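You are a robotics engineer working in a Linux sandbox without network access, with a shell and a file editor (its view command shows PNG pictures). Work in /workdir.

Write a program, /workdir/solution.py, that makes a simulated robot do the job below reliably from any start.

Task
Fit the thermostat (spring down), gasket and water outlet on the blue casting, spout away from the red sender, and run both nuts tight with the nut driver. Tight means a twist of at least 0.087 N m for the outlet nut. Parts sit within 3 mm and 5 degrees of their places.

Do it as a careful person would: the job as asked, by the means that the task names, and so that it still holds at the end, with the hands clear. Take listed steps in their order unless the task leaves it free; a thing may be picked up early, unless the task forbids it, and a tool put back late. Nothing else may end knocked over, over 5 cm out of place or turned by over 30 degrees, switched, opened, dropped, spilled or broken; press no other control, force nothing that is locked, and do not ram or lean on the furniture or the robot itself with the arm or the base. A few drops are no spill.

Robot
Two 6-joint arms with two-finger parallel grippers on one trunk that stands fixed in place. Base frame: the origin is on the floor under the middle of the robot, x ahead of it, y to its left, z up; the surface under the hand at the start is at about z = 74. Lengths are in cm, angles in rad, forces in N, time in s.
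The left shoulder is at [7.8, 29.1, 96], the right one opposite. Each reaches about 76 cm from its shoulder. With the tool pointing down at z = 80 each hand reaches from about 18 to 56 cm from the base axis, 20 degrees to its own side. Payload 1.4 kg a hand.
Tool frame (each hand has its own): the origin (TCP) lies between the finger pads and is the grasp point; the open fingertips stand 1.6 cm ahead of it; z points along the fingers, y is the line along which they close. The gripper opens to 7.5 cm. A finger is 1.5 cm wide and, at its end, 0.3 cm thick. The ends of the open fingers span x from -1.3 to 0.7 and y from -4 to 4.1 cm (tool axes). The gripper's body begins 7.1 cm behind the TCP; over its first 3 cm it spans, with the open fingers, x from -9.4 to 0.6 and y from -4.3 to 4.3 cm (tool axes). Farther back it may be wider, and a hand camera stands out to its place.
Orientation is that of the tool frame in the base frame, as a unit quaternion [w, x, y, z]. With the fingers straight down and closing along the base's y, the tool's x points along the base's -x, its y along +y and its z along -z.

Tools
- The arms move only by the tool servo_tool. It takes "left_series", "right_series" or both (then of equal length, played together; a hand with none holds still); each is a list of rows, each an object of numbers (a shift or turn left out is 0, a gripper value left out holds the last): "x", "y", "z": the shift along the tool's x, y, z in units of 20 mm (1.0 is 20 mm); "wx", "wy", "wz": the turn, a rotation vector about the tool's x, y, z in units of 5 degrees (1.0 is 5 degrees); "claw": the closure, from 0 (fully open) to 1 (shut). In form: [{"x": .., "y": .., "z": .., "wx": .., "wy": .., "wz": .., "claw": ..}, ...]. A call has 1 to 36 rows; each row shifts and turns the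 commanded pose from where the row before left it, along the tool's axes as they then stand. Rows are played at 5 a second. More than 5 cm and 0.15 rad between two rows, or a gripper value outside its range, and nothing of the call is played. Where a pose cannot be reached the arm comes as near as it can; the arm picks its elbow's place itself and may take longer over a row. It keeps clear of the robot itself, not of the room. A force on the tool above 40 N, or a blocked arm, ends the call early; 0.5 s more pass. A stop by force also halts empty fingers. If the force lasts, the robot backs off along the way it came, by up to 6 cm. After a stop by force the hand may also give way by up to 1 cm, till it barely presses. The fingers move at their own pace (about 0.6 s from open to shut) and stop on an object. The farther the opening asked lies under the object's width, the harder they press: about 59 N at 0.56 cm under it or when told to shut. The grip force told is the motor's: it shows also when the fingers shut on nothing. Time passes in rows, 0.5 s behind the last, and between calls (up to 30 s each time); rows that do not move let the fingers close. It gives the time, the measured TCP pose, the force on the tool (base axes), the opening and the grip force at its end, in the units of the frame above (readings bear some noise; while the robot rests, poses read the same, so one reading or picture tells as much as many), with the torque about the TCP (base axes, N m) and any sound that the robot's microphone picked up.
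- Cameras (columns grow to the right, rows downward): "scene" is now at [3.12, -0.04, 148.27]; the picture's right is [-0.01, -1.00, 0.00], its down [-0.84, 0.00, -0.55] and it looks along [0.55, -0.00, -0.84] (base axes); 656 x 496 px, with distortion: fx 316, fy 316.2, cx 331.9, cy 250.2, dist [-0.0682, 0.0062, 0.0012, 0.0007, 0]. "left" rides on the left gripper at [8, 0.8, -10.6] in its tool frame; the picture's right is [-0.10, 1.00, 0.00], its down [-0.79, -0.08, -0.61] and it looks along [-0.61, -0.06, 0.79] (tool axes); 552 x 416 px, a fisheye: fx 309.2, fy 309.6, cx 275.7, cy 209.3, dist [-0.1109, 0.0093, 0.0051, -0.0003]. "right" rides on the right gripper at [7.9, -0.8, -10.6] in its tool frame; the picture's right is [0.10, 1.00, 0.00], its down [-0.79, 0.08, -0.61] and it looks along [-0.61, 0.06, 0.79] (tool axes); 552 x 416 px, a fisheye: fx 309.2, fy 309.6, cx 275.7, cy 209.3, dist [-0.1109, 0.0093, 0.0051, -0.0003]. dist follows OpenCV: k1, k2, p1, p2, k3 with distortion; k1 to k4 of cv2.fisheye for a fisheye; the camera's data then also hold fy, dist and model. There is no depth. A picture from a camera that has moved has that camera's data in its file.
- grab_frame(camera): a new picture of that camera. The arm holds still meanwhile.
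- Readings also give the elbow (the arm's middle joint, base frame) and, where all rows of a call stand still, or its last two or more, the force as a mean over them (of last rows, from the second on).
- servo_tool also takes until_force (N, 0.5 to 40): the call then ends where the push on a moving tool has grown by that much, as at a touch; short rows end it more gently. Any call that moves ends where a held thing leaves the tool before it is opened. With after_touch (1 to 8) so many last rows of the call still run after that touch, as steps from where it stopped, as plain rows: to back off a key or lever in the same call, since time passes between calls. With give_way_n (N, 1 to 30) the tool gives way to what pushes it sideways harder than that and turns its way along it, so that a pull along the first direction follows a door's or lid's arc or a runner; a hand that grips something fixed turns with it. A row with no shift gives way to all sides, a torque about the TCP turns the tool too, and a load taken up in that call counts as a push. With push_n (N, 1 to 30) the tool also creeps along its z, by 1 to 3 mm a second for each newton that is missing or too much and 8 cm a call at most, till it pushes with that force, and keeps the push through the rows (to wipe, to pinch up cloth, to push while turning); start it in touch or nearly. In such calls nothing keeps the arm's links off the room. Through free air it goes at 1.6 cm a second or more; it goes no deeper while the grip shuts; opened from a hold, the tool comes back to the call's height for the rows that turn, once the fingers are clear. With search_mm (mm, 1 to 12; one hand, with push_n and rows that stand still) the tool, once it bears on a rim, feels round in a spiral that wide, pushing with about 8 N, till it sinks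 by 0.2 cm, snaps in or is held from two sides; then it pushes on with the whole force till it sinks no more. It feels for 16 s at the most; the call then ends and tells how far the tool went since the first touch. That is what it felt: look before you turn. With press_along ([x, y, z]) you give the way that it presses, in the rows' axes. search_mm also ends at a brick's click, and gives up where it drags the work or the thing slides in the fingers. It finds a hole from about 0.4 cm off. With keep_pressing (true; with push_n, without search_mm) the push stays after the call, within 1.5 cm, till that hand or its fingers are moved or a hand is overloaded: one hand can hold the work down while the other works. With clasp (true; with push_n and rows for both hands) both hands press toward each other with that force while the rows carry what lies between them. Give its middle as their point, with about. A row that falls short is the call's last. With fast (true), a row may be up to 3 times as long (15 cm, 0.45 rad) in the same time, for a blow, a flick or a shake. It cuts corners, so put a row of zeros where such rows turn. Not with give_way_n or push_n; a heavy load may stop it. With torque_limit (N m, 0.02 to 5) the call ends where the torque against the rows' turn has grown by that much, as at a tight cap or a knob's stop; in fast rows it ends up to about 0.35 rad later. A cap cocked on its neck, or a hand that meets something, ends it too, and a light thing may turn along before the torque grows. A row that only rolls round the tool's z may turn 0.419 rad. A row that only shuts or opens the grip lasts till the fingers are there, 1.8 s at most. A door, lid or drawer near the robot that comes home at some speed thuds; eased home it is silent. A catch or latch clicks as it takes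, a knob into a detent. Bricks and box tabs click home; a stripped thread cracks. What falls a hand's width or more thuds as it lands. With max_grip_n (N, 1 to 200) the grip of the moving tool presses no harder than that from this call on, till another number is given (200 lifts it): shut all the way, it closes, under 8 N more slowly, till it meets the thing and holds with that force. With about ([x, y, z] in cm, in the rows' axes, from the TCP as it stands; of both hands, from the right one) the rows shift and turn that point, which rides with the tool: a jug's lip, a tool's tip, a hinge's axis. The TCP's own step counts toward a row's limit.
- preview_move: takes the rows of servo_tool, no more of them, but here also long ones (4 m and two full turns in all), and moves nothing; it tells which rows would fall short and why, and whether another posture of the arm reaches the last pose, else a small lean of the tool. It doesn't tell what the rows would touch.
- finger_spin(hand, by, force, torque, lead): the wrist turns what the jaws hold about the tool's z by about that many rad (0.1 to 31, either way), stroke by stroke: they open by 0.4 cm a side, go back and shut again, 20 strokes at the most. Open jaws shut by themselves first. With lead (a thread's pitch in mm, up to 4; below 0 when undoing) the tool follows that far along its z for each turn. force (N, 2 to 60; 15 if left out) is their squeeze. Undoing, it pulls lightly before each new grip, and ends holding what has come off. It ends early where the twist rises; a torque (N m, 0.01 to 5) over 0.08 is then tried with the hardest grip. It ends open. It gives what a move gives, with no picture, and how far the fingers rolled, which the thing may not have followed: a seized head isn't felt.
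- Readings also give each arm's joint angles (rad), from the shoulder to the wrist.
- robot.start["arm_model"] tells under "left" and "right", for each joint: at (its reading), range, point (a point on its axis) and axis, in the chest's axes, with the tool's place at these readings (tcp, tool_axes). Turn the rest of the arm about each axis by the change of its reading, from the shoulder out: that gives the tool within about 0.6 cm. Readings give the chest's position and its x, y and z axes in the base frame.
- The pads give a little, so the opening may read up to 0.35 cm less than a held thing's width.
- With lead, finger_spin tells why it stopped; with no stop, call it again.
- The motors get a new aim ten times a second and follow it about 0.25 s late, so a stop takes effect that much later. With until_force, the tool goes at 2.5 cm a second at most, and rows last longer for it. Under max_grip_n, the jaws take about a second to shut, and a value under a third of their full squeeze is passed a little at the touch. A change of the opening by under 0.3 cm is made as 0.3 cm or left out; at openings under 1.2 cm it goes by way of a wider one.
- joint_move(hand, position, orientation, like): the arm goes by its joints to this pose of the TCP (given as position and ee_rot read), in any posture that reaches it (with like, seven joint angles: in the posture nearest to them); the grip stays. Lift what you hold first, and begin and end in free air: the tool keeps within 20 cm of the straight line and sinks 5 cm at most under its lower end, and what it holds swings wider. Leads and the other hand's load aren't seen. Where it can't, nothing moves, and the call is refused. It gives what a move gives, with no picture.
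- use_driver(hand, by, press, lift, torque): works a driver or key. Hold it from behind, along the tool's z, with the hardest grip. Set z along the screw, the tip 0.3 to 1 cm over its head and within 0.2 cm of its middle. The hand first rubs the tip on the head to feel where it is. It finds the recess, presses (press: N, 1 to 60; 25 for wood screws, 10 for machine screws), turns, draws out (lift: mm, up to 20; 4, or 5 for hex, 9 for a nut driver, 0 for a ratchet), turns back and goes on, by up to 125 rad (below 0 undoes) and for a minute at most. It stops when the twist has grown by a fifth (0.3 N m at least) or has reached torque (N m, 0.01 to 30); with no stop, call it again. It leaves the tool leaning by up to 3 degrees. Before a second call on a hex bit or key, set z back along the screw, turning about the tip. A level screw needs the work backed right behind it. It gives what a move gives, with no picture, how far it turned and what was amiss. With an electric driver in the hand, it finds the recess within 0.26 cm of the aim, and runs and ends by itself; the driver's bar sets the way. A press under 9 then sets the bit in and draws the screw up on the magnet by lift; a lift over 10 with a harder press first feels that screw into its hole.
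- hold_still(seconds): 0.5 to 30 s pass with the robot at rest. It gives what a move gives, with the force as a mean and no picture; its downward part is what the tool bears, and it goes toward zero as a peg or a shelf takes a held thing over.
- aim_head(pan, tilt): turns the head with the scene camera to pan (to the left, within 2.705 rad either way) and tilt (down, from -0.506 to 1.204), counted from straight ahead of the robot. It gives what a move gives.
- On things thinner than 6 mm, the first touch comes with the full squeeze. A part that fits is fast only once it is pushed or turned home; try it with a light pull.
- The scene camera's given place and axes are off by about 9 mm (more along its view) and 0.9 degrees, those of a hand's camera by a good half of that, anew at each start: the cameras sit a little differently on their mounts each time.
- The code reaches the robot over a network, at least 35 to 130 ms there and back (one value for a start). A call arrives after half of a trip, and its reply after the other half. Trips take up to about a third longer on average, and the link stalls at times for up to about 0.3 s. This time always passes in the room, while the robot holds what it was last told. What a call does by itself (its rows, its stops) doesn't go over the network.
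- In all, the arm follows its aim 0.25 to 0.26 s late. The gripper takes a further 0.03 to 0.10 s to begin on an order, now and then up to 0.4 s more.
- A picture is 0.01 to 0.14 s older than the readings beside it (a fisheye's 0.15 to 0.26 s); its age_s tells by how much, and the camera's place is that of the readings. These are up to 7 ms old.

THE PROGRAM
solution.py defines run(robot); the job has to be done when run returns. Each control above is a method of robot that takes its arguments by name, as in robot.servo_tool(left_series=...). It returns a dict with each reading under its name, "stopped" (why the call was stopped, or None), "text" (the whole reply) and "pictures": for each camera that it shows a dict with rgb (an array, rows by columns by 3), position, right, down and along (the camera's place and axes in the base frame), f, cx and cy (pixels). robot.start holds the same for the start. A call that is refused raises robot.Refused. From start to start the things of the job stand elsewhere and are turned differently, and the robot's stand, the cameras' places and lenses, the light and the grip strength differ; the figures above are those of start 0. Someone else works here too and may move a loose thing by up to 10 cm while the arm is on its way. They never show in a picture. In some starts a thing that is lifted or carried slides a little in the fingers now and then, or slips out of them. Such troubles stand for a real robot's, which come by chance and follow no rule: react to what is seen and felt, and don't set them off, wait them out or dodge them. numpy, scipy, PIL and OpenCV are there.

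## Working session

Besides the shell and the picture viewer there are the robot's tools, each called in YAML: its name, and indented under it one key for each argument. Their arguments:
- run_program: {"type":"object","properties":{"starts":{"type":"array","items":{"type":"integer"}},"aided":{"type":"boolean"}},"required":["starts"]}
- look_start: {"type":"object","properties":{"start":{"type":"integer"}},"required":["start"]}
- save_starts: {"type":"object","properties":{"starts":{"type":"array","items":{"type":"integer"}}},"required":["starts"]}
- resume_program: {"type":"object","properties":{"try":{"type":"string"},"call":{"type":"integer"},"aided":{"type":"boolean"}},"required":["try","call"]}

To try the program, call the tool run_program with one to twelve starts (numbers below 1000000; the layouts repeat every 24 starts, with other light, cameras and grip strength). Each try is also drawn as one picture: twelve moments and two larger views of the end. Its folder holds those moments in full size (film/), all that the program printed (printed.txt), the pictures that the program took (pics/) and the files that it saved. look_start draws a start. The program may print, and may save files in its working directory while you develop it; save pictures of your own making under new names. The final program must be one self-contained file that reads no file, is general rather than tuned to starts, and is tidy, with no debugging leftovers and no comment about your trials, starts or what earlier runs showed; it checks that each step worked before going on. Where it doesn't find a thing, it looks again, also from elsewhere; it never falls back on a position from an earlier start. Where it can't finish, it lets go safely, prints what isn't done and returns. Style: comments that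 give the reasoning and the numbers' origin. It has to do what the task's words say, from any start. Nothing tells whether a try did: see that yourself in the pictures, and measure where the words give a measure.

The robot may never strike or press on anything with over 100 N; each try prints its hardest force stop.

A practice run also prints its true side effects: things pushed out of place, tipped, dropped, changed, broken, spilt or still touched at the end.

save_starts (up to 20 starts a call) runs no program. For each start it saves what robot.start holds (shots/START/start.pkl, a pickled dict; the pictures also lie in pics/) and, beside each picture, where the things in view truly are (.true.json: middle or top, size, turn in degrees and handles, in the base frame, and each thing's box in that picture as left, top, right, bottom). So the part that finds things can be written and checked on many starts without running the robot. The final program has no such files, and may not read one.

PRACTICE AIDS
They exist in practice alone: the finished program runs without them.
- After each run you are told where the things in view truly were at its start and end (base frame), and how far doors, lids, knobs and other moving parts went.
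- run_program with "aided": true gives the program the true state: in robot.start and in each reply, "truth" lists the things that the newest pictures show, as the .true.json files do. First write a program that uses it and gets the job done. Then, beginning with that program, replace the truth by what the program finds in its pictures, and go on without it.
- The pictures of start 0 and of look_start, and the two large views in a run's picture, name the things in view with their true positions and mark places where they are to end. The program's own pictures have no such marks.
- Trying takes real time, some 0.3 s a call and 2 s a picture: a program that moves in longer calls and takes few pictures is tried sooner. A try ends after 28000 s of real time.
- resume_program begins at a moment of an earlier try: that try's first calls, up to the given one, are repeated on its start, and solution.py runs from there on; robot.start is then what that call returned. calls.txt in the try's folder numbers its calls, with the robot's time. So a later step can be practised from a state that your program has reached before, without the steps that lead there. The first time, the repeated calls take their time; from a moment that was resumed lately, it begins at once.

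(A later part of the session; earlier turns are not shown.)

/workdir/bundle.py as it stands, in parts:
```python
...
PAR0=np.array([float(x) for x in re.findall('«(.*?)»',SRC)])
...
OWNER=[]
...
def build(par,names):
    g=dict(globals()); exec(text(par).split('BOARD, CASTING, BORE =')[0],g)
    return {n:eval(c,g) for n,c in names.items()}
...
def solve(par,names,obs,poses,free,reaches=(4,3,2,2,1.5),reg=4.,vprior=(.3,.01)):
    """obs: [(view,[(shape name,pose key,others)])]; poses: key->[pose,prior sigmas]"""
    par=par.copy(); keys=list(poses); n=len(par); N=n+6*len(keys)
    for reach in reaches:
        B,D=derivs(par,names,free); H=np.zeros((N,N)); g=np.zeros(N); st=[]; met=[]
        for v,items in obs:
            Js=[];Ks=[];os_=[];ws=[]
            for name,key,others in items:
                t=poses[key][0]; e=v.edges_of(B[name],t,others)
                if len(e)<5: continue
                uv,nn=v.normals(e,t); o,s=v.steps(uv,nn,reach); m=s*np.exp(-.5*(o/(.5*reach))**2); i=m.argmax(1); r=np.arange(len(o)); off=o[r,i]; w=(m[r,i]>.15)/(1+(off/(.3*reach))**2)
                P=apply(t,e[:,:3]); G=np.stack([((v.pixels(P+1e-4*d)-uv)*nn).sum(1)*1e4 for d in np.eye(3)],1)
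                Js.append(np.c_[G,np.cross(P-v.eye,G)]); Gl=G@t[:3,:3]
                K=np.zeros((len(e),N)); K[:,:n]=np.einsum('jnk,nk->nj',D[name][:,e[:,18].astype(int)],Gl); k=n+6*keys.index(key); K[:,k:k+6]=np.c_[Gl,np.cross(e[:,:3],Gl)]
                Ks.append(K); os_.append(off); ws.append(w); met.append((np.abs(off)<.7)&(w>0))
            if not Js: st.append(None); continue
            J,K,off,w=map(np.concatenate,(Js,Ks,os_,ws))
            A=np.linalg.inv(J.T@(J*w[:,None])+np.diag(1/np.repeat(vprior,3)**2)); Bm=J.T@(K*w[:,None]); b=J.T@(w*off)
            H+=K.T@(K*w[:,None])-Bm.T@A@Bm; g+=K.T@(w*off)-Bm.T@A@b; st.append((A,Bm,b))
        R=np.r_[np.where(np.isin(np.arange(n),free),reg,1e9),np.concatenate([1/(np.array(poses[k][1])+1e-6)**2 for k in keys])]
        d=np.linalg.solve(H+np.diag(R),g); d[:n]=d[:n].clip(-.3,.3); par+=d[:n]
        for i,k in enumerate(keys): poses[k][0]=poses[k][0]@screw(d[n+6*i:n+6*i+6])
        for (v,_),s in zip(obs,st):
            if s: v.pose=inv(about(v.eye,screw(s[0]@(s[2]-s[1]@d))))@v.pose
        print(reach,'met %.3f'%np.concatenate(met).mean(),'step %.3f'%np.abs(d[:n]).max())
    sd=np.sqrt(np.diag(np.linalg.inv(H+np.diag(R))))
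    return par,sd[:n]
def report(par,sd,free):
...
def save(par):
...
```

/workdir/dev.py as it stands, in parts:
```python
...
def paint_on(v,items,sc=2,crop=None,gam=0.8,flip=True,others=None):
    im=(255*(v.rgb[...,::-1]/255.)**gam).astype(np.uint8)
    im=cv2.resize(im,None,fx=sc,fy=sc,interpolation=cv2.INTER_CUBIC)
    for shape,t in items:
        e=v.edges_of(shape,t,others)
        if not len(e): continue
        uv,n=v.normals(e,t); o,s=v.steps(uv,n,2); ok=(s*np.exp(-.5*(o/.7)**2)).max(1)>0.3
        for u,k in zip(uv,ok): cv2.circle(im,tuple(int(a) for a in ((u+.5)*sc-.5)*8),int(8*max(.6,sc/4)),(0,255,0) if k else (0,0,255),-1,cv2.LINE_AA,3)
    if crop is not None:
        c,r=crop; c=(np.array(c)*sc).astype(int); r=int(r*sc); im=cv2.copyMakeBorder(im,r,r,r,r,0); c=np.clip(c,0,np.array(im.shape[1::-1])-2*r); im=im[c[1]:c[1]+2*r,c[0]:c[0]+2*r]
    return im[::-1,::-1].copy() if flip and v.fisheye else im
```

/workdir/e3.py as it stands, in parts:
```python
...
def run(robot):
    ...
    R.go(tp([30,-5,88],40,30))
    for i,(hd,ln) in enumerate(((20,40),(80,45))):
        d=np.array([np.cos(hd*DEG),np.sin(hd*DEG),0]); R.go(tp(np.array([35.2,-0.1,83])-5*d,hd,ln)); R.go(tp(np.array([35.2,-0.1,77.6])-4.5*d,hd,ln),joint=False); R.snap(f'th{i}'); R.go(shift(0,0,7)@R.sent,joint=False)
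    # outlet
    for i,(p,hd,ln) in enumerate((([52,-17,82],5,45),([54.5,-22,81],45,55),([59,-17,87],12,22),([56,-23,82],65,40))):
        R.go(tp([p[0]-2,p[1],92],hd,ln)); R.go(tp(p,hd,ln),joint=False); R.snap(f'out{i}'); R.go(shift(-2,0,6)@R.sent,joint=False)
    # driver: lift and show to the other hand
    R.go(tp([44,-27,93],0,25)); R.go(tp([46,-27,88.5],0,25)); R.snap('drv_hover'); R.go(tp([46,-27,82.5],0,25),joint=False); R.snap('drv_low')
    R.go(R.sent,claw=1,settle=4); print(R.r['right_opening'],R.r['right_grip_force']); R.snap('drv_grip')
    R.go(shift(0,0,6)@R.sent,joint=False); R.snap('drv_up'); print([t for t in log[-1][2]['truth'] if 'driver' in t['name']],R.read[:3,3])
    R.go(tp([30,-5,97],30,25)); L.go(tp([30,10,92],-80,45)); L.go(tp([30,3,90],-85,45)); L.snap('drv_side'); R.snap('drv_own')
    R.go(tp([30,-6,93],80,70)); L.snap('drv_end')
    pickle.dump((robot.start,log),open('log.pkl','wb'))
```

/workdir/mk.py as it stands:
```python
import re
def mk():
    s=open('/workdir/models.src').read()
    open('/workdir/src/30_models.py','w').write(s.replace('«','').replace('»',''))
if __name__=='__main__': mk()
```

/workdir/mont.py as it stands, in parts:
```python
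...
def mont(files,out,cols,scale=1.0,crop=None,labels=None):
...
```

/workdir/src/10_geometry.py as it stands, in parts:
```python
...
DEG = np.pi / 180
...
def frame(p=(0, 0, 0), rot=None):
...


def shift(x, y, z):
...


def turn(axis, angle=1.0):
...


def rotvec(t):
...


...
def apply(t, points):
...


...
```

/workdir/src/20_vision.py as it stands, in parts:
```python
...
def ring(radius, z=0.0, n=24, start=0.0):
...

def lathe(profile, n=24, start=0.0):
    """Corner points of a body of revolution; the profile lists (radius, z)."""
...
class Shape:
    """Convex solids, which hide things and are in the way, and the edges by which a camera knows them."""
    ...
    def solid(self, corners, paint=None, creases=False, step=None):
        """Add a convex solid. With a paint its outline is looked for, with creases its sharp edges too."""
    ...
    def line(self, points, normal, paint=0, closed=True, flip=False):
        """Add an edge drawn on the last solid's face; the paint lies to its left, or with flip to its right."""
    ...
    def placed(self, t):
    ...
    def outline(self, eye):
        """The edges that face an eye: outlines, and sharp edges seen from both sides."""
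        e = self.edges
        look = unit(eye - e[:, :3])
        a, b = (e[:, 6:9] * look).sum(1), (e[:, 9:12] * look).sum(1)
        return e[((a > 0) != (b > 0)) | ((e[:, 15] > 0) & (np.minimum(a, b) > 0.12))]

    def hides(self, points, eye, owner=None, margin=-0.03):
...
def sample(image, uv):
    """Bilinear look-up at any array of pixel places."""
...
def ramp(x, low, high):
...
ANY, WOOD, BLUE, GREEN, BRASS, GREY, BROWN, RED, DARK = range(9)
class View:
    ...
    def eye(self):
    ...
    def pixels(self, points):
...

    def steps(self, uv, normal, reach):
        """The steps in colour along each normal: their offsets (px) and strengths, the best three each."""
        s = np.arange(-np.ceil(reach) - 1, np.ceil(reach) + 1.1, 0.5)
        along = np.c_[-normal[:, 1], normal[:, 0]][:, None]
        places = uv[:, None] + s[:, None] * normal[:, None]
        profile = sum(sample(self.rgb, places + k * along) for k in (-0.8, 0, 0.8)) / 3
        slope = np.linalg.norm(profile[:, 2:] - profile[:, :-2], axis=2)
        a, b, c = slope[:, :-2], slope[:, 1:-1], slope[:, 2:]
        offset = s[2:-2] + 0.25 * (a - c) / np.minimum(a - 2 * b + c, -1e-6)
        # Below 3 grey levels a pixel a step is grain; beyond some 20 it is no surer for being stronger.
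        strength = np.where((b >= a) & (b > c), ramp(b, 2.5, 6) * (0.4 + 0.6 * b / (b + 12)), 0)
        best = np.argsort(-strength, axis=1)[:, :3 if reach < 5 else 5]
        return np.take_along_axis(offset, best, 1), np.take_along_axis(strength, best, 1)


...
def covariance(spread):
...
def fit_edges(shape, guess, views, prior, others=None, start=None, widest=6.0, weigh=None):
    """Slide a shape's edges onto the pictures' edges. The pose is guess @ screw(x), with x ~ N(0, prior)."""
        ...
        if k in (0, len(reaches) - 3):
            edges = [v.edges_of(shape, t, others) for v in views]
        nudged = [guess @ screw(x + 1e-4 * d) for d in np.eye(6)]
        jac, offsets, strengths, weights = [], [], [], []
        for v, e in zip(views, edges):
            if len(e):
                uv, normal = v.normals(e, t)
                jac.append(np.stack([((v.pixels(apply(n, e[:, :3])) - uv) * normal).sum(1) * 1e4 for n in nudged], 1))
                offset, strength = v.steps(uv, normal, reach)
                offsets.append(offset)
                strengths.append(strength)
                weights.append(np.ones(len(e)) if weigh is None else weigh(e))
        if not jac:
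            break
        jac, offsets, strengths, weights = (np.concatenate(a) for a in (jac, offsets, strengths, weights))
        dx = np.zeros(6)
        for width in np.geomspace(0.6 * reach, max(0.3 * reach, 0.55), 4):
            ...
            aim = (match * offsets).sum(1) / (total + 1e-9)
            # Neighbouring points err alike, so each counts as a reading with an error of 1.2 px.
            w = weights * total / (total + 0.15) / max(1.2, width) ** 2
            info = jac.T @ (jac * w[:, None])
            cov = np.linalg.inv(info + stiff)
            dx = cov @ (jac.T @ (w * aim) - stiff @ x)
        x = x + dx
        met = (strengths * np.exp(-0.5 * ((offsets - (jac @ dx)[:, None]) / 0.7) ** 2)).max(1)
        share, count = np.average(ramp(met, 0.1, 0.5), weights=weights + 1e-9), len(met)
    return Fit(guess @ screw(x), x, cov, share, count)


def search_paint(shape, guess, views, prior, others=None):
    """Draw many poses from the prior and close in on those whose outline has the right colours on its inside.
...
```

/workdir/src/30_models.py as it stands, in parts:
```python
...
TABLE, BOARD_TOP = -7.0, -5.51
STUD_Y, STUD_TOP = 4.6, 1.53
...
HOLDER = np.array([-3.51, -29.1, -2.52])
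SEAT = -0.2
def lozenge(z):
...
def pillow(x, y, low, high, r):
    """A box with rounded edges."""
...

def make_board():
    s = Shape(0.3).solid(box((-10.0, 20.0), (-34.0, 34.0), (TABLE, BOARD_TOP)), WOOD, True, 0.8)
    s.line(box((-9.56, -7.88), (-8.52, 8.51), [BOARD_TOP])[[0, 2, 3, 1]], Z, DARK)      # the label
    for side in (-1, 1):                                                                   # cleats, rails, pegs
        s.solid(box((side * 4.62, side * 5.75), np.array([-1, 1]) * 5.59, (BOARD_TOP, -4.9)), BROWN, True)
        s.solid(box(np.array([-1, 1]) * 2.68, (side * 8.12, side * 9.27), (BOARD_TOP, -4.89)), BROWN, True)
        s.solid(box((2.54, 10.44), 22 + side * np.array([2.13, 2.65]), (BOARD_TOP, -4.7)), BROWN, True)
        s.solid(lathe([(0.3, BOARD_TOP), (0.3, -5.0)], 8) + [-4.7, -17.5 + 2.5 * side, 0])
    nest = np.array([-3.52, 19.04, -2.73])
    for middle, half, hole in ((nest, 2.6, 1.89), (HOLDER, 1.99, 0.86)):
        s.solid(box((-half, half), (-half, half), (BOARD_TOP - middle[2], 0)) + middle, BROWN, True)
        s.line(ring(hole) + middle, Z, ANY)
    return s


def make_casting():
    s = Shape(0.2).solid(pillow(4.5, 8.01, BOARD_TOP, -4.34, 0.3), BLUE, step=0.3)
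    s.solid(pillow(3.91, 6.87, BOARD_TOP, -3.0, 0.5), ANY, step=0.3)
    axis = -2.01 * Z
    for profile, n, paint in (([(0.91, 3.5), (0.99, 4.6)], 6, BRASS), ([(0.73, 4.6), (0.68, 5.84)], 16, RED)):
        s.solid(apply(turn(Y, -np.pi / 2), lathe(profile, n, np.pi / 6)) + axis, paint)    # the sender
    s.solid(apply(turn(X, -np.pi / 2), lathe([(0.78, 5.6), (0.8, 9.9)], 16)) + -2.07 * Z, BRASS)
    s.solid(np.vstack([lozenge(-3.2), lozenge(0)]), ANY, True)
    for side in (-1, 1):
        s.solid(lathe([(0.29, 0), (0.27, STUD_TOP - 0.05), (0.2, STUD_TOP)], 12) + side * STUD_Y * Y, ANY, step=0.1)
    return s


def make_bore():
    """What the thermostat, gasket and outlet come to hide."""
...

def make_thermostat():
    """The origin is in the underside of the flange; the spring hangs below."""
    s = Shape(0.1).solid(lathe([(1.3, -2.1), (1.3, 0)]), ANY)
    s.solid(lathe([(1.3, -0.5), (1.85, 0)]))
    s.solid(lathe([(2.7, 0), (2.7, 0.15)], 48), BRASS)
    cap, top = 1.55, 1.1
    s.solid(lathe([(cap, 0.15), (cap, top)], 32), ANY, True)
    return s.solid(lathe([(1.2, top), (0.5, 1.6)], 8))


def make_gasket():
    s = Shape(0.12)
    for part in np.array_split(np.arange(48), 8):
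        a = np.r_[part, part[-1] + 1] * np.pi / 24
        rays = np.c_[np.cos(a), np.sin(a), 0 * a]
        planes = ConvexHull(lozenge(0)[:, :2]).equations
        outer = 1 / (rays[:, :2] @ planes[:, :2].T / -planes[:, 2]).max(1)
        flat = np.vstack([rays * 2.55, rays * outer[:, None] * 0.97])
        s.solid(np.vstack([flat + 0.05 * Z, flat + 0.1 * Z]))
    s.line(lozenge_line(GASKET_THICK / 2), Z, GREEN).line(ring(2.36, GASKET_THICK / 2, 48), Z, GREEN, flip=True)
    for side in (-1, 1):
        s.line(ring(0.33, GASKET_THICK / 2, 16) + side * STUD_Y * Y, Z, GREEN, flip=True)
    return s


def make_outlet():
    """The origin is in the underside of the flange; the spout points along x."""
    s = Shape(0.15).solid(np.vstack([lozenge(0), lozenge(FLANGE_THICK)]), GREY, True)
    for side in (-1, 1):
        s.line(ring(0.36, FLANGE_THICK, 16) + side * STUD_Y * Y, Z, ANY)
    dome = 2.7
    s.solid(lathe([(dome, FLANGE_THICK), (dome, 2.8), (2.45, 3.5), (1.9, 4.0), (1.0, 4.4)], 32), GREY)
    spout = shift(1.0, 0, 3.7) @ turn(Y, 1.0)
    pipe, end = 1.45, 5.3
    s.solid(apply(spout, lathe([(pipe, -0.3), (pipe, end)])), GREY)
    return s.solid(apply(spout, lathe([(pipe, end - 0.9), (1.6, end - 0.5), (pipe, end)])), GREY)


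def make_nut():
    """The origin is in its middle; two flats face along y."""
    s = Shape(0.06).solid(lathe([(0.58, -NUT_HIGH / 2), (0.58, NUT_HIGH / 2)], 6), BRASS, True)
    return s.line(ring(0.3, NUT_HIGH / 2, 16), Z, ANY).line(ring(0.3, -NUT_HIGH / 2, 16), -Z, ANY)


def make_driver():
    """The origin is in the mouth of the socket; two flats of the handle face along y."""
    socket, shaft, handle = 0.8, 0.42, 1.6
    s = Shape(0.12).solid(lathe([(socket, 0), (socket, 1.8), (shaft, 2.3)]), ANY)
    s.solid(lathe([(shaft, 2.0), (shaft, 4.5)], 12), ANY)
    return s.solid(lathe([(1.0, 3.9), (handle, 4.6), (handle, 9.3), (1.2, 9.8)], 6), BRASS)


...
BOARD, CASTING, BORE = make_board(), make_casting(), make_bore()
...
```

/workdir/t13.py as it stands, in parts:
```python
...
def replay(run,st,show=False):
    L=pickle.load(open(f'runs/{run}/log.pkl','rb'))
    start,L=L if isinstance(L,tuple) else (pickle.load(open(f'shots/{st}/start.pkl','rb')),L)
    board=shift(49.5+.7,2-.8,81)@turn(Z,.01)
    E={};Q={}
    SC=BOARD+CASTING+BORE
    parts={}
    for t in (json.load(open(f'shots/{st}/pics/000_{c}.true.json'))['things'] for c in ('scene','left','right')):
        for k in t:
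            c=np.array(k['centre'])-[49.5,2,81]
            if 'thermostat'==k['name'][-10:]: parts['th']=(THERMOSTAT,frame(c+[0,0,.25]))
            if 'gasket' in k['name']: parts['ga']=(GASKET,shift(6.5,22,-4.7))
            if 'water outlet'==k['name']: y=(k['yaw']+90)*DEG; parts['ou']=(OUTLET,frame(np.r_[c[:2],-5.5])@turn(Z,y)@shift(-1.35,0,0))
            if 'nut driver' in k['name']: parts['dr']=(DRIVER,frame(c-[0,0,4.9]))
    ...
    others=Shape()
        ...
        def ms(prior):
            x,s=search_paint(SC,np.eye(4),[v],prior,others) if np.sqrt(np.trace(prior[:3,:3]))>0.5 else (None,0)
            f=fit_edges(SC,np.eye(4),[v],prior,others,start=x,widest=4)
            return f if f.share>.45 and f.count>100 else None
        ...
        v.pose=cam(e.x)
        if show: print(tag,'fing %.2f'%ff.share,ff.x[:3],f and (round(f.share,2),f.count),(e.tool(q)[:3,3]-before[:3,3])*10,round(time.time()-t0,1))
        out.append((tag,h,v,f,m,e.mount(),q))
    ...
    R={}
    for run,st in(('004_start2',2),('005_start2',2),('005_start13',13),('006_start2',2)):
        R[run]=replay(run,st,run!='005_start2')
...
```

```bash
cd /workdir; python - <<'E'
import re
s=open('models.src').read()
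a=s.index('def make_board'); b=s.index('def make_thermostat')
s=s[:a]+'''def make_board():
    s = Shape(0.3).solid(box((-10, 20), (-34, 34), (TABLE, BOARD_TOP)), WOOD, True, 0.8)
    s.line(box((-9.55, -7.9), (-8.5, 8.5), [BOARD_TOP])[[0, 2, 3, 1]], Z, DARK)             # the label
    for side in (-1, 1):                                                                  # cleats, rails, pegs
        s.solid(box((side * 4.6, side * 5.75), (-5.6, 5.6), (BOARD_TOP, -4.9)), BROWN, True)
        s.solid(box((-2.7, 2.7), (side * 8.1, side * 9.27), (BOARD_TOP, -4.9)), BROWN, True)
        s.solid(box((2.5, 10.5), (22 + side * 2.15, 22 + side * 2.65), (BOARD_TOP, -4.7)), BROWN, True)
        s.solid(lathe([(0.3, BOARD_TOP), (0.3, -5.0)], 8) + [-4.7, -17.5 + 2.5 * side, 0])
    for middle, half, hole in ((np.array([-3.5, 19, -2.7]), 2.6, 1.9), (HOLDER, 2.0, 0.86)):  # two blocks with holes
        s.solid(box((-half, half), (-half, half), (BOARD_TOP - middle[2], 0)) + middle, BROWN, True)
        s.line(ring(hole) + middle, Z, ANY)
    return s


def make_casting(bare):
    s = Shape(0.2).solid(pillow(4.5, 8.0, BOARD_TOP, -4.35, 0.3), BLUE, step=0.3)
    s.solid(pillow(3.9, 6.87, BOARD_TOP, -3.0, 0.5), ANY, step=0.3)
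    for profile, n, paint in (([(0.95, 3.5), (0.95, 4.6)], 6, BRASS), ([(0.7, 4.6), (0.7, 5.85)], 16, RED)):
        s.solid(apply(turn(Y, -np.pi / 2), lathe(profile, n, np.pi / 6)) - 2.0 * Z, paint)  # the sender
    s.solid(apply(turn(X, -np.pi / 2), lathe([(0.8, 5.6), (0.8, 9.9)], 16)) - 2.05 * Z, BRASS)
    s.solid(np.vstack([lozenge(-3.2), lozenge(0)]), ANY, True)
    if bare:
        s.line(ring(«2.8», 0, 48), Z, BLUE).line(ring(«1.85», SEAT, 48), Z, ANY)
    for side in (-1, 1):
        s.solid(lathe([(«0.28», 0), («0.28», «1.5»), (0.2, STUD_TOP)], 12) + side * STUD_Y * Y, ANY, step=0.1)
    return s


'''+s[b:]
s=re.sub(r'TABLE, BOARD_TOP = .*','TABLE, BOARD_TOP = -7.0, -5.5',s)
s=re.sub(r'STUD_Y, STUD_TOP = .*','STUD_Y, STUD_TOP = 4.6, «1.6»',s)
s=re.sub(r'HOLDER = np.*','HOLDER = np.array([-3.5, -29.0, -2.5])',s)
s=s.replace('BOARD, CASTING, BORE = make_board(), make_casting(), make_bore()','BOARD, CASTING, BARE_CASTING = make_board(), make_casting(False), make_casting(True)')
open('models.src','w').write(s)
E
python mk.py; sed -i "s/BOARD, CASTING, BORE =/BOARD, CASTING, BARE_CASTING =/" bundle.py; sed -i 's/SC=BOARD+CASTING+BORE/SC=BOARD+BARE_CASTING/' t12.py t13.py
cat > t14.py <<'E'
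from bundle import *
R=pickle.load(open('views2.pkl','rb'))
names={'board':'make_board()','cast':'make_casting(True)','th':'make_thermostat()','ou':'make_outlet()','dr':'make_driver()','n0':'make_nut()','n1':'make_nut()'}
poses={'I':[np.eye(4),[0]*6]}
obs=[]
for run,(out,parts,others) in R.items():
    st=run.split('start')[1]
    for k in('th','ou','dr','n0','n1'): poses.setdefault(k+st,[parts[k][1],[.1,.1,0,0,0,.05]])
    for tag,h,v,f,m,M,q in out:
        if f is not None and f.share>.6:
            it=[('board','I',others+CASTING),('cast','I',others+BOARD)]
            for k in('th','ou','dr','n0','n1'):
                if np.linalg.norm(v.eye-parts[k][1][:3,3])<(24 if k[0]=='n' else 32) and not (k=='dr' and tag in('drv_up','drv_grip')):
                    ot=BOARD+CASTING
                    for k2,(s,t) in parts.items():
                        if k2!=k: ot=ot+s.placed(t)
                    it.append((k,k+st,ot))
            if tag=='drv_up': poses['up']=[shift(-3.5,-29,.5),[.2,.2,.2,.03,.03,.03]]; it.append(('dr','up',None))
            obs.append((v,it))
free=[j for j,o in enumerate(OWNER) if o in('top','make_casting','make_thermostat','make_outlet','make_nut','make_driver')]
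par,sd=solve(PAR0,names,obs,poses,free,(6,6,4,4,3,3,2,2,1.5,1.5),reg=30.)
report(par,sd,free); save(par)
for k,p in poses.items(): print(k,p[0][:3,3],rotvec(p[0])/DEG)
B=build(par,names); ims=[]
for k,tags in(('th',('thermo2','th0','th1','nut')),('ou',('outlet2','out0','out1','out3')),('dr',('driver2','drv_low','drv_up','out1')),('n1',('nut','thermo2')),('n0',('drv_low','driver2'))):
    for run in('004_start2','006_start2'):
        for tag,h,v,*_ in R[run][0]:
            if tag in tags:
                t=poses['up' if tag=='drv_up' else k+'2'][0]; c=apply(t,{'ou':[2,0,3.5],'dr':[0,0,5]}.get(k,[0,0,0])); r=min(200,{'th':3.6,'ou':7,'dr':6}.get(k,1.3)*310/np.linalg.norm(c-v.eye))
                ims.append(cv2.resize(paint_on(v,[(B[k],t)],200/r if r>50 else 200//r,(v.pixels(c),r),.7),(400,400)))
mont(ims,'v/a.png',4)
pickle.dump((R,poses),open('views3.pkl','wb'))
E
time python t14.py
```

```text
6 met 0.694 step 0.114
6 met 0.725 step 0.136
4 met 0.743 step 0.092
4 met 0.754 step 0.108
3 met 0.770 step 0.056
3 met 0.779 step 0.062
2 met 0.788 step 0.066
2 met 0.791 step 0.033
1.5 met 0.792 step 0.041
1.5 met 0.792 step 0.021
0 top 'UD_Y, STUD_TOP = 4.6, 1.6' -> 1.52 +-0.02
1 top 'ICK, NUT_HIGH = 0.15, 0.6' -> 0.70 +-0.01
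2 top 'T_HIGH = 0.15, 0.6, 0.9' -> 0.87 +-0.01
3 top 'SEAT = -0.2' -> -0.20 +-0.00
4 make_casting '        s.line(ring(2.8' -> 2.80 +-0.00
5 make_casting '), Z, BLUE).line(ring(1.85' -> 1.85 +-0.00
6 make_casting '      s.solid(lathe([(0.28' -> 0.29 +-0.00
7 make_casting '(lathe([(0.28, 0), (0.28' -> 0.27 +-0.00
8 make_casting '(0.28, 0), (0.28, 1.5' -> 1.49 +-0.01
9 make_thermostat 'pe(0.1).solid(lathe([(1.3' -> 1.15 +-0.02
10 make_thermostat '.solid(lathe([(1.3, -2.1' -> -1.85 +-0.02
11 make_thermostat 'he([(1.3, -2.1), (1.3' -> 1.33 +-0.06
12 make_thermostat ' s.solid(lathe([(1.3, -0.5' -> -0.50 +-0.18
13 make_thermostat 'athe([(1.3, -0.5), (1.85' -> 1.85 +-0.18
14 make_thermostat 'athe([(2.7, 0), (2.7, 0.15' -> 0.58 +-0.01
15 make_thermostat '    cap, top = 1.55' -> 1.56 +-0.00
16 make_thermostat '   cap, top = 1.55, 1.1' -> 1.51 +-0.01
19 make_outlet '        s.line(ring(0.36' -> 0.35 +-0.01
20 make_outlet '    dome = 2.7' -> 2.60 +-0.00
21 make_outlet 'FLANGE_THICK), (dome, 2.8' -> 2.50 +-0.04
22 make_outlet 'ICK), (dome, 2.8), (2.45' -> 2.20 +-0.01
23 make_outlet '.8), (2.45, 3.5), (1.9' -> 1.81 +-0.03
24 make_outlet ', (1.9, 4.0), (1.0, 4.4' -> 4.44 +-0.05
25 make_outlet '    spout = shift(1.0' -> 0.79 +-0.03
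26 make_outlet 'out = shift(1.0, 0, 3.7' -> 3.64 +-0.02
27 make_outlet ', 0, 3.7) @ turn(Y, 1.0' -> 1.08 +-0.01
28 make_outlet '    pipe, end = 1.45' -> 1.43 +-0.01
29 make_outlet '  pipe, end = 1.45, 5.3' -> 5.49 +-0.03
30 make_outlet ', lathe([(pipe, end - 0.9' -> 0.79 +-0.02
31 make_outlet '(pipe, end - 0.9), (1.6' -> 1.62 +-0.02
32 make_outlet '0.9), (1.6, end - 0.5' -> 0.50 +-0.05
33 make_nut 'e(0.06).solid(lathe([(0.58' -> 0.59 +-0.01
34 make_nut '58, -NUT_HIGH / 2), (0.58' -> 0.58 +-0.01
35 make_nut '   return s.line(ring(0.3' -> 0.32 +-0.01
36 make_nut '6), Z, ANY).line(ring(0.3' -> 0.30 +-0.18
37 make_driver 'cket, shaft, handle = 0.8' -> 0.75 +-0.02
38 make_driver 'haft, handle = 0.8, 0.42' -> 0.45 +-0.02
39 make_driver 'ndle = 0.8, 0.42, 1.6' -> 1.70 +-0.00
40 make_driver '(socket, 0), (socket, 1.8' -> 1.91 +-0.08
41 make_driver 'cket, 1.8), (shaft, 2.3' -> 2.20 +-0.18
42 make_driver 'eturn s.solid(lathe([(1.0' -> 0.96 +-0.05
43 make_driver '.solid(lathe([(1.0, 3.9' -> 4.03 +-0.03
44 make_driver '.0, 3.9), (handle, 4.6' -> 4.79 +-0.03
45 make_driver 'dle, 4.6), (handle, 9.3' -> 9.34 +-0.02
46 make_driver '), (handle, 9.3), (1.2' -> 1.27 +-0.02
I [ 0.  0. -0.] [-0. -0.  0.]
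th2 [-14.339  -2.104  -4.95 ] [-0.   0.   1.9]
ou2 [  9.122 -18.236  -5.5  ] [-0.    -0.    -9.356]
dr2 [ -3.574 -29.011  -5.5  ] [-0.    -0.    -0.937]
n02 [ -8.715 -17.053  -5.05 ] [  0.      0.    118.529]
n12 [-11.938   3.005  -6.55 ] [ -0.      0.    144.285]
th13 [-12.523  15.199  -4.95 ] [0.    0.    3.278]
ou13 [  5.521 -20.03   -5.5  ] [0.    0.    0.205]
dr13 [ -3.5 -29.   -5.5] [0. 0. 0.]
n013 [-13.8  -18.5   -6.55] [  0.   0. -31.]
n113 [-12.032  -8.119  -6.55 ] [-0.    -0.    56.446]
up [ -3.477 -29.027   0.568] [-1.296 -3.034  6.591]
real	0m21.057s
user	0m32.911s
sys	0m1.730s
```

View /workdir/v/a.png

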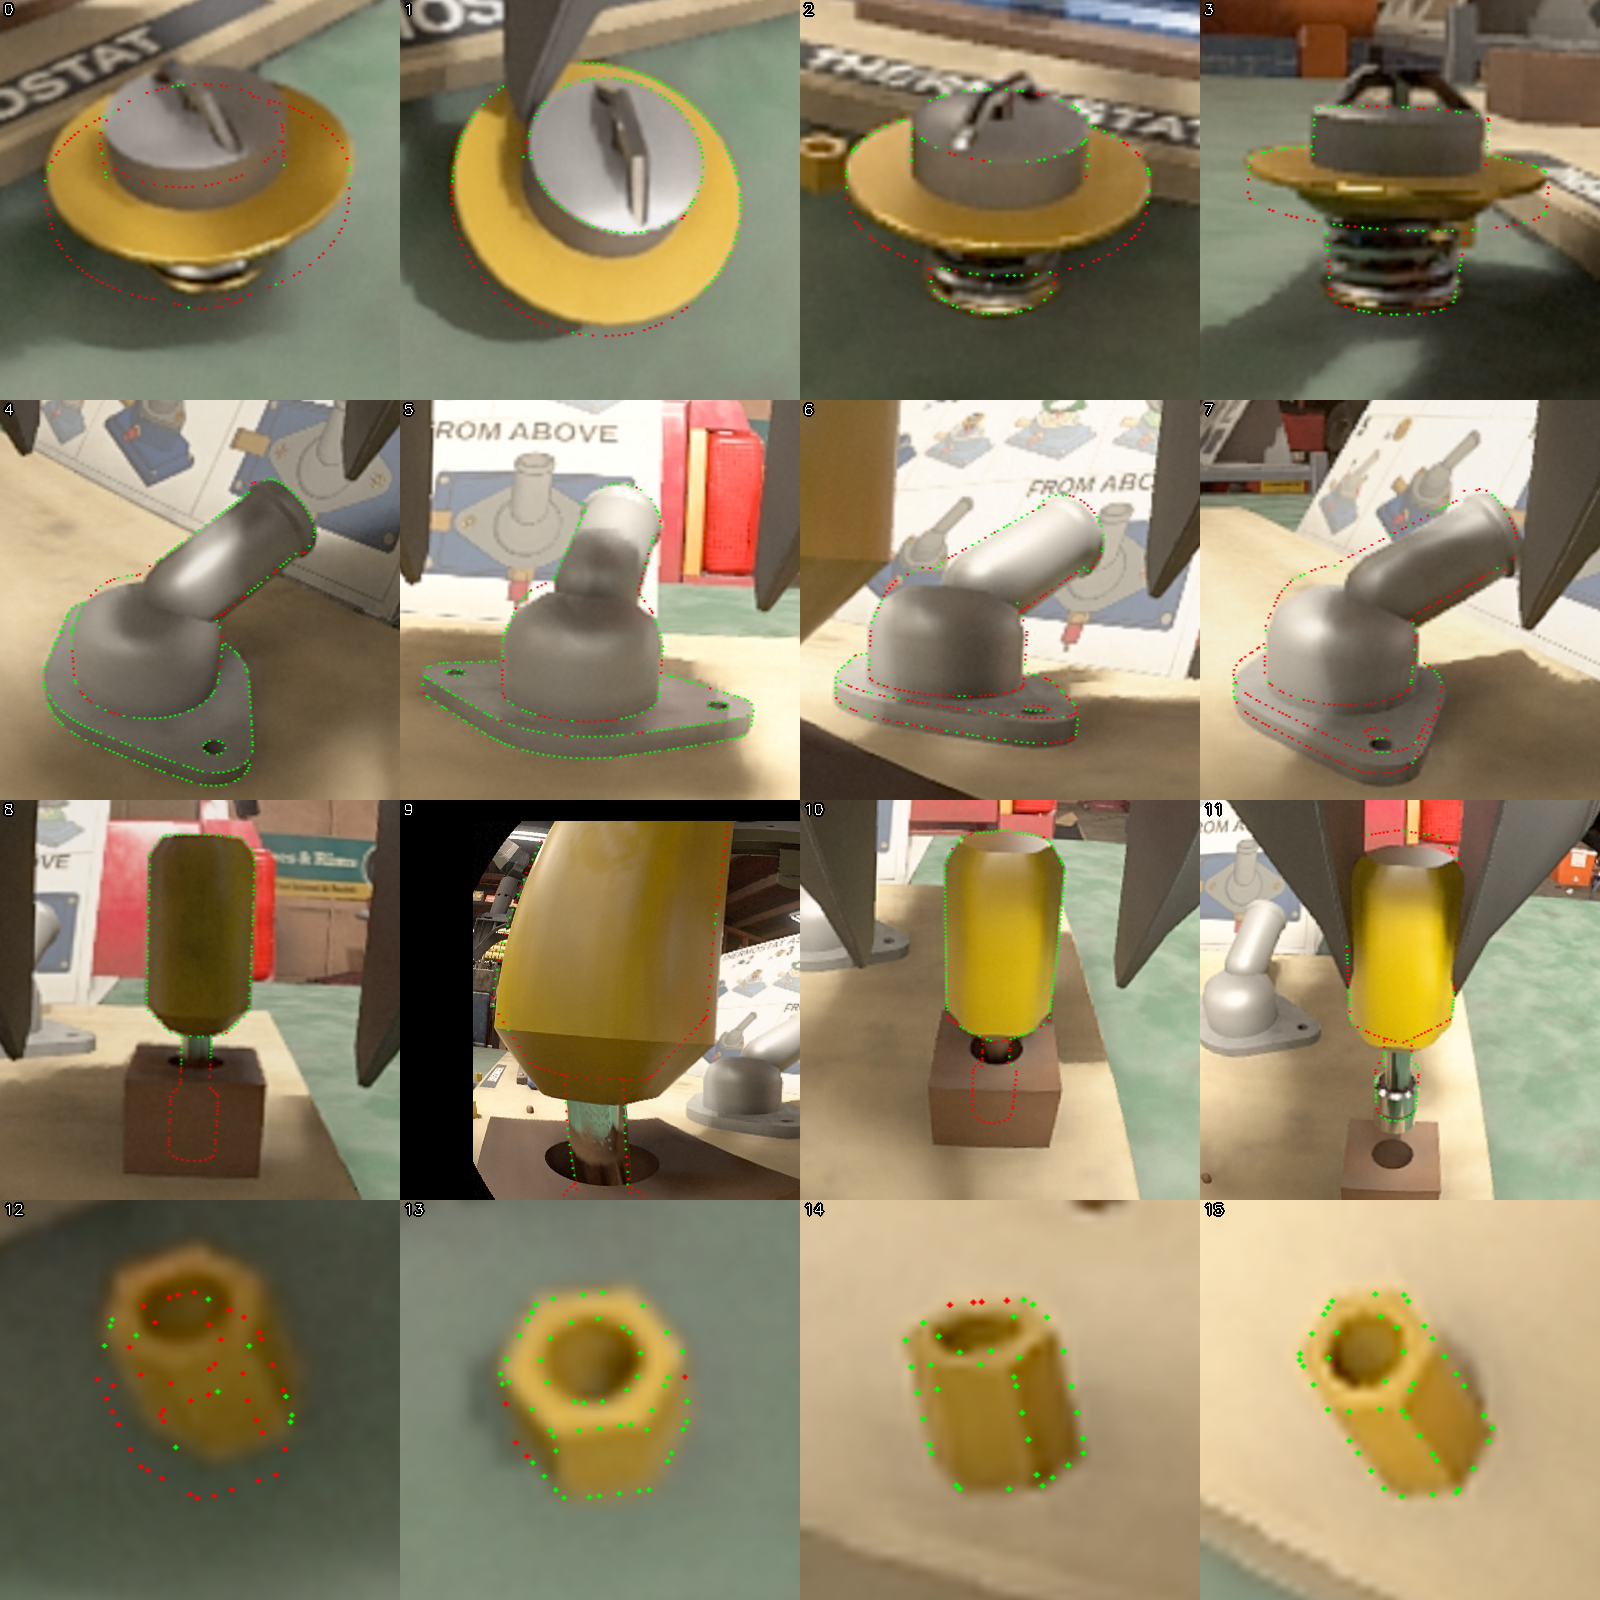

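```bash
cd /workdir; python - <<'E'
import re
s=open('src/20_vision.py').read()
s=s.replace('''        return e[((a > 0) != (b > 0)) | ((e[:, 15] > 0) & (np.minimum(a, b) > 0.12))]
''','''        rim = (a > 0) != (b > 0)
        keep = rim | ((e[:, 15] > 0) & (np.minimum(a, b) > 0.12))
        e = e[keep]
        e[~rim[keep] & (a != b)[keep], 16] = ANY         # a crease has the same paint on both sides
        return e
''')
s=s.replace('''    def steps(self, uv, normal, reach):
        """The steps in colour along each normal: their offsets (px) and strengths, the best three each."""''','''    def steps(self, uv, normal, paints, reach):
        """The strongest steps in colour along each normal: their offsets (px) and strengths."""''')
s=s.replace('''        best = np.argsort(-strength''','''        for paint in np.unique(paints[paints != ANY]):
            like = sample(self.paint(int(paint)), places[paints == paint])
            like = np.pad(like, ((0, 0), (2, 2)), 'edge')
            strength[paints == paint] *= 0.3 + 0.7 * ramp(like[:, :-8] - like[:, 8:], 0, 0.4)
        best = np.argsort(-strength''')
s=s.replace("v.steps(uv, normal, reach)","v.steps(uv, normal, e[:, 16], reach)")
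s=s.replace('''        share, count = np.average(ramp(met, 0.1, 0.5), weights''','''        share, count = np.average(ramp(met, 0.05, 0.45), weights''')
s+='''

def locate(shape, guess, views, prior, others=None, weigh=None, draws=6):
    """Fit edges from several beginnings, since parallel edges a few pixels apart can trap a single fit."""
    prior = covariance(prior)
    starts = [None, search_paint(shape, guess, views, prior, others)[0]]
    starts += list(np.random.default_rng(1).multivariate_normal(np.zeros(6), prior, draws))
    fits = [fit_edges(shape, guess, views, prior, others, x, 4, weigh) for x in starts]
    most = max(f.count for f in fits)
    return max(fits, key=lambda f: f.share * min(f.count, 0.8 * most) - 0.3 * f.x @ np.linalg.solve(prior, f.x))
'''
open('src/20_vision.py','w').write(s)
for f in ('dev.py','bundle.py'):
    t=open(f).read(); t=t.replace('v.steps(uv,n,2)','v.steps(uv,n,e[:,16],2)').replace('v.steps(uv,nn,reach)','v.steps(uv,nn,e[:,16],reach)'); open(f,'w').write(t)
s=open('models.src').read()
a=s.index('def make_thermostat'); b=s.index('def make_gasket')
s=s[:a]+'''def make_thermostat():
    """The origin is in the underside of the flange; the spring hangs below."""
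    spring, rim, cap, top = «1.25», «0.15», «1.56», «1.1»
    s = Shape(0.1).solid(lathe([(spring, «-2.4»), (spring, 0)]), ANY)
    s.solid(lathe([(spring, -0.6), (1.8, 0)]))
    s.solid(lathe([(«2.7», 0), («2.7», rim)], 48), BRASS)
    s.solid(lathe([(cap, rim), (cap, top)], 32), ANY, True)
    return s.solid(lathe([(1.0, top), (0.5, 1.8)], 8))


'''+s[b:]
s=s.replace('(«2.2», 3.5), («1.81», 4.0), (1.0, «4.44»)','(«2.3», 3.2), («1.6», 3.6), (1.0, «3.8»)')
open('models.src','w').write(s)
t=open('t13.py').read()
t=t.replace("""            x,s=search_paint(SC,np.eye(4),[v],prior,others) if np.sqrt(np.trace(prior[:3,:3]))>0.5 else (None,0)
            f=fit_edges(SC,np.eye(4),[v],prior,others,start=x,widest=4)""","            f=locate(SC,np.eye(4),[v],prior,others)").replace("frame(c+[0,0,.25])","frame(c+[0,0,.7])").replace("'fing %.2f'%ff.share,ff.x[:3],f and (round(f.share,2),f.count)","f and '%.2f %d'%(f.share,f.count)").replace("if show: print(tag","if show and f: print(tag")
open('t13.py','w').write(t)
E
grep -n "dome" models.src; python mk.py; time python t13.py
```

```text
87:    dome = «2.6»
88:    s.solid(lathe([(dome, FLANGE_THICK), (dome, «2.5»), («2.3», 3.2), («1.6», 3.6), (1.0, «3.8»)], 32), GREY)
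a 0.79 742 [  5.147 -12.79   -1.118] 0.5
thermo 0.78 486 [0.936 1.944 0.131] 0.4
thermo2 0.78 584 [ 0.422  2.432 -3.036] 0.3
nut 0.74 612 [-0.351  1.151 -0.104] 0.4
cast 0.80 944 [-0.935 -3.7   -0.193] 0.4
cast2 0.77 834 [ 1.423  2.474 -2.634] 0.4
cast3 0.86 643 [-0.422 -0.936 -0.154] 0.3
gasket 0.65 406 [ 1.463 -2.749  0.553] 0.3
driver 0.87 521 [10.805 -8.649 -0.399] 0.4
driver2 0.85 401 [-0.917 -0.577 -0.255] 0.3
outlet 0.90 276 [-0.55  -1.583 -1.369] 0.2
outlet2 0.89 477 [-0.49   2.083 -0.869] 0.3
cast4 0.82 813 [-0.842 -0.966 -1.334] 0.4
left [ 0.074 -0.207 -1.307 -0.718  2.241  2.718] [-0.608 -0.221  0.565] [ 0.433  0.006 -0.007] [-0.667 -1.303 -0.579] [ 0.179 -0.115  0.071]
right [ 0.075  0.563 -0.677 -0.812  0.1   -2.597] [ 0.449 -0.184  0.566] [-0.162  0.801 -0.039] [ 0.407 -1.236  0.041] [ 0.009 -0.015  0.075]
left0 0.78 1006 [ 7.147 -6.231 -1.658] 0.6
left1 0.81 1017 [ 0.774  2.219 -0.122] 0.4
left2 0.78 696 [-0.724 -0.386 -0.514] 0.4
left3 0.79 929 [ 0.542  2.025 -0.293] 0.5
left4 0.80 725 [-0.327  0.3   -0.939] 0.4
left5 0.74 764 [0.525 1.437 0.297] 0.4
left6 0.89 640 [-1.337 -1.306  0.213] 0.4
left7 0.82 801 [ 0.162  1.292 -0.889] 0.4
left8 0.79 1032 [-0.827 -0.044 -0.316] 0.4
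left9 0.77 868 [-0.223  1.968 -0.359] 0.4
left10 0.80 971 [0.361 0.774 0.396] 0.4
left11 0.86 695 [-0.63  -0.807  0.905] 0.4
left12 0.72 674 [1.572 0.28  0.089] 0.4
left13 0.80 769 [0.038 1.064 0.217] 0.4
left14 0.83 667 [ 0.063 -1.59   0.407] 0.4
left15 0.75 825 [ 1.955 -0.884 -0.397] 0.4
left16 0.73 742 [-0.084 -0.207  0.225] 0.4
left17 0.79 891 [-0.296 -0.037  0.063] 0.4
right0 0.84 756 [ 8.778 -2.264  1.747] 0.5
right1 0.86 800 [-3.375 -2.04  -5.373] 0.4
right2 0.81 781 [ 0.119 -1.314 -1.752] 0.3
right3 0.90 859 [-1.562 -2.238 -2.129] 0.4
right4 0.85 750 [-2.262  0.66  -1.374] 0.3
right5 0.83 739 [3.122 2.917 7.133] 0.3
right6 0.84 848 [ 0.587 -2.562 -4.395] 0.4
right7 0.83 926 [-0.131 -0.75  -1.128] 0.4
right8 0.85 942 [-1.14  -1.983 -2.737] 0.4
right9 0.86 729 [-1.714  0.226  1.264] 0.3
right10 0.81 719 [-0.837  0.47   0.582] 0.4
right11 0.90 776 [-0.294 -1.749  0.281] 0.5
right12 0.90 360 [-0.323 -1.037 -0.132] 0.4
right13 0.76 520 [-0.655 -0.667 -0.304] 0.3
right14 0.85 514 [-0.169 -1.638 -0.318] 0.4
right15 0.90 533 [ 0.101  0.457 -0.559] 0.3
right16 0.81 600 [-0.95  -1.478  1.139] 0.3
right17 0.82 708 [-0.336 -0.857 -0.848] 0.4
left [ 0.29  -0.168  0.266  1.493  0.48   0.718] [ 0.137 -0.405  0.696] [ 0.303 -0.327  0.293] [ 1.106 -1.298 -0.266] [ 0.061 -0.03   0.287]
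right [ 0.158 -0.065  0.446 -1.977  0.052 -0.552] [-0.169  0.035  0.516] [ 0.153  1.216 -0.466] [ 0.255 -1.156 -0.013] [-0.192 -0.189  0.158]
th0 0.80 686 [ 6.392 -8.503 -1.783] 0.4
th1 0.82 363 [1.117 0.323 0.997] 0.3
out0 0.95 281 [1.554 2.658 0.945] 0.2
out1 0.65 213 [0.663 1.315 2.272] 0.2
out2 0.88 264 [-1.504  0.248  1.241] 0.2
out3 0.82 306 [0.44  2.907 1.997] 0.2
drv_hover 0.91 355 [ 0.201 -0.072  0.847] 0.3
drv_low 0.90 326 [0.386 0.089 0.323] 0.2
drv_grip 0.91 305 [-0.229 -0.586 -0.338] 0.2
drv_up 0.90 353 [-0.113  0.275 -0.671] 0.2
left [0. 0. 0. 0. 0. 0.] [-0.654 -0.22   0.553] [ 0.423  0.142 -0.206] [0. 0. 0.] [0. 0. 0.]
right [ 0.222 -0.139 -0.055 -0.595  0.092 -2.585] [ 0.494 -0.179  0.568] [-0.139  0.651  0.02 ] [ 0.778 -1.341 -0.301] [-0.014 -0.146  0.224]
real	0m38.822s
user	0m52.261s
sys	0m3.307s
```

```bash
cd /workdir; sed -i "s/views2.pkl/views.pkl/; s/poses\['up'\]=\[shift(-3.5,-29,.5)/poses['up']=[shift(-3.55,-29,.3)/; s/(6,6,4,4,3,3,2,2,1.5,1.5)/(4,4,3,3,2,2,1.5,1.5)/" t14.py; python - <<'E'
s=open('/workdir/t14.py').read()
s=s.replace("par,sd=solve(","p0=poses['up'][0]; v=[o[2] for o in R['006_start2'][0] if o[0]=='drv_up'][0]; poses['up'][0]=locate(DRIVER,p0,[v],[.3,.3,.3,.03,.03,.03]).pose\npar,sd=solve(")
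open('/workdir/t14.py','w').write(s)
E
time python t14.py
```

```text
4 met 0.754 step 0.226
4 met 0.784 step 0.066
3 met 0.802 step 0.042
3 met 0.805 step 0.047
2 met 0.809 step 0.013
2 met 0.808 step 0.014
1.5 met 0.808 step 0.014
1.5 met 0.808 step 0.017
0 top 'UD_Y, STUD_TOP = 4.6, 1.52' -> 1.53 +-0.01
1 top 'ICK, NUT_HIGH = 0.15, 0.7' -> 0.70 +-0.00
2 top 'T_HIGH = 0.15, 0.7, 0.87' -> 0.86 +-0.01
3 top 'SEAT = -0.2' -> -0.20 +-0.00
4 make_casting '        s.line(ring(2.8' -> 2.80 +-0.00
5 make_casting '), Z, BLUE).line(ring(1.85' -> 1.85 +-0.00
6 make_casting '      s.solid(lathe([(0.29' -> 0.30 +-0.00
7 make_casting '(lathe([(0.29, 0), (0.27' -> 0.27 +-0.00
8 make_casting '(0.29, 0), (0.27, 1.49' -> 1.49 +-0.01
9 make_thermostat 'ring, rim, cap, top = 1.25' -> 1.27 +-0.01
10 make_thermostat 'm, cap, top = 1.25, 0.15' -> 0.14 +-0.00
11 make_thermostat 'top = 1.25, 0.15, 1.56' -> 1.55 +-0.00
12 make_thermostat '.25, 0.15, 1.56, 1.1' -> 1.06 +-0.01
13 make_thermostat 'solid(lathe([(spring, -2.4' -> -2.20 +-0.01
14 make_thermostat '    s.solid(lathe([(2.7' -> 2.65 +-0.00
15 make_thermostat 'd(lathe([(2.7, 0), (2.7' -> 2.69 +-0.00
18 make_outlet '        s.line(ring(0.35' -> 0.35 +-0.01
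19 make_outlet '    dome = 2.6' -> 2.61 +-0.00
20 make_outlet 'FLANGE_THICK), (dome, 2.5' -> 2.44 +-0.03
21 make_outlet 'ICK), (dome, 2.5), (2.3' -> 2.36 +-0.01
22 make_outlet '2.5), (2.3, 3.2), (1.6' -> 1.91 +-0.02
23 make_outlet ', (1.6, 3.6), (1.0, 3.8' -> 3.96 +-0.03
24 make_outlet '    spout = shift(0.79' -> 0.80 +-0.02
25 make_outlet 'ut = shift(0.79, 0, 3.64' -> 3.55 +-0.02
26 make_outlet ' 0, 3.64) @ turn(Y, 1.08' -> 1.08 +-0.00
27 make_outlet '    pipe, end = 1.43' -> 1.47 +-0.01
28 make_outlet '  pipe, end = 1.43, 5.49' -> 5.54 +-0.02
29 make_outlet ', lathe([(pipe, end - 0.79' -> 0.79 +-0.02
30 make_outlet 'pipe, end - 0.79), (1.62' -> 1.63 +-0.02
31 make_outlet '.79), (1.62, end - 0.5' -> 0.46 +-0.05
32 make_nut 'e(0.06).solid(lathe([(0.59' -> 0.60 +-0.01
33 make_nut '59, -NUT_HIGH / 2), (0.58' -> 0.58 +-0.00
34 make_nut '   return s.line(ring(0.32' -> 0.32 +-0.01
35 make_nut '6), Z, ANY).line(ring(0.3' -> 0.30 +-0.18
36 make_driver 'cket, shaft, handle = 0.75' -> 0.75 +-0.02
37 make_driver 'aft, handle = 0.75, 0.45' -> 0.44 +-0.00
38 make_driver 'dle = 0.75, 0.45, 1.7' -> 1.71 +-0.00
39 make_driver '(socket, 0), (socket, 1.91' -> 1.86 +-0.07
40 make_driver 'ket, 1.91), (shaft, 2.2' -> 2.22 +-0.18
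41 make_driver 'eturn s.solid(lathe([(0.96' -> 0.96 +-0.02
42 make_driver 'solid(lathe([(0.96, 4.03' -> 4.02 +-0.01
43 make_driver '6, 4.03), (handle, 4.79' -> 4.86 +-0.02
44 make_driver 'le, 4.79), (handle, 9.34' -> 9.34 +-0.02
45 make_driver '), (handle, 9.34), (1.27' -> 1.23 +-0.03
I [ 0.  0. -0.] [ 0.  0. -0.]
th2 [-14.344  -2.102  -4.5  ] [-0.  -0.   1.1]
ou2 [  9.12  -18.231  -5.5  ] [-0.    -0.    -9.374]
dr2 [ -3.515 -29.014  -5.5  ] [-0.     0.    -0.807]
n02 [ -8.714 -17.045  -5.05 ] [  0.      0.    118.537]
n12 [-11.937   3.001  -6.55 ] [ -0.      0.    144.516]
th13 [-12.523  15.195  -4.5  ] [0.    0.    0.302]
ou13 [  5.512 -20.05   -5.5  ] [-0.    -0.     0.013]
dr13 [ -3.385 -29.035  -5.5  ] [0.    0.    1.888]
n013 [-13.852 -18.572  -6.55 ] [ -0.     -0.    -25.847]
n113 [-12.037  -8.118  -6.55 ] [-0.   -0.   58.15]
up [ -3.788 -28.976   0.126] [0.434 1.177 0.538]
real	0m24.231s
user	0m36.791s
sys	0m3.570s
```

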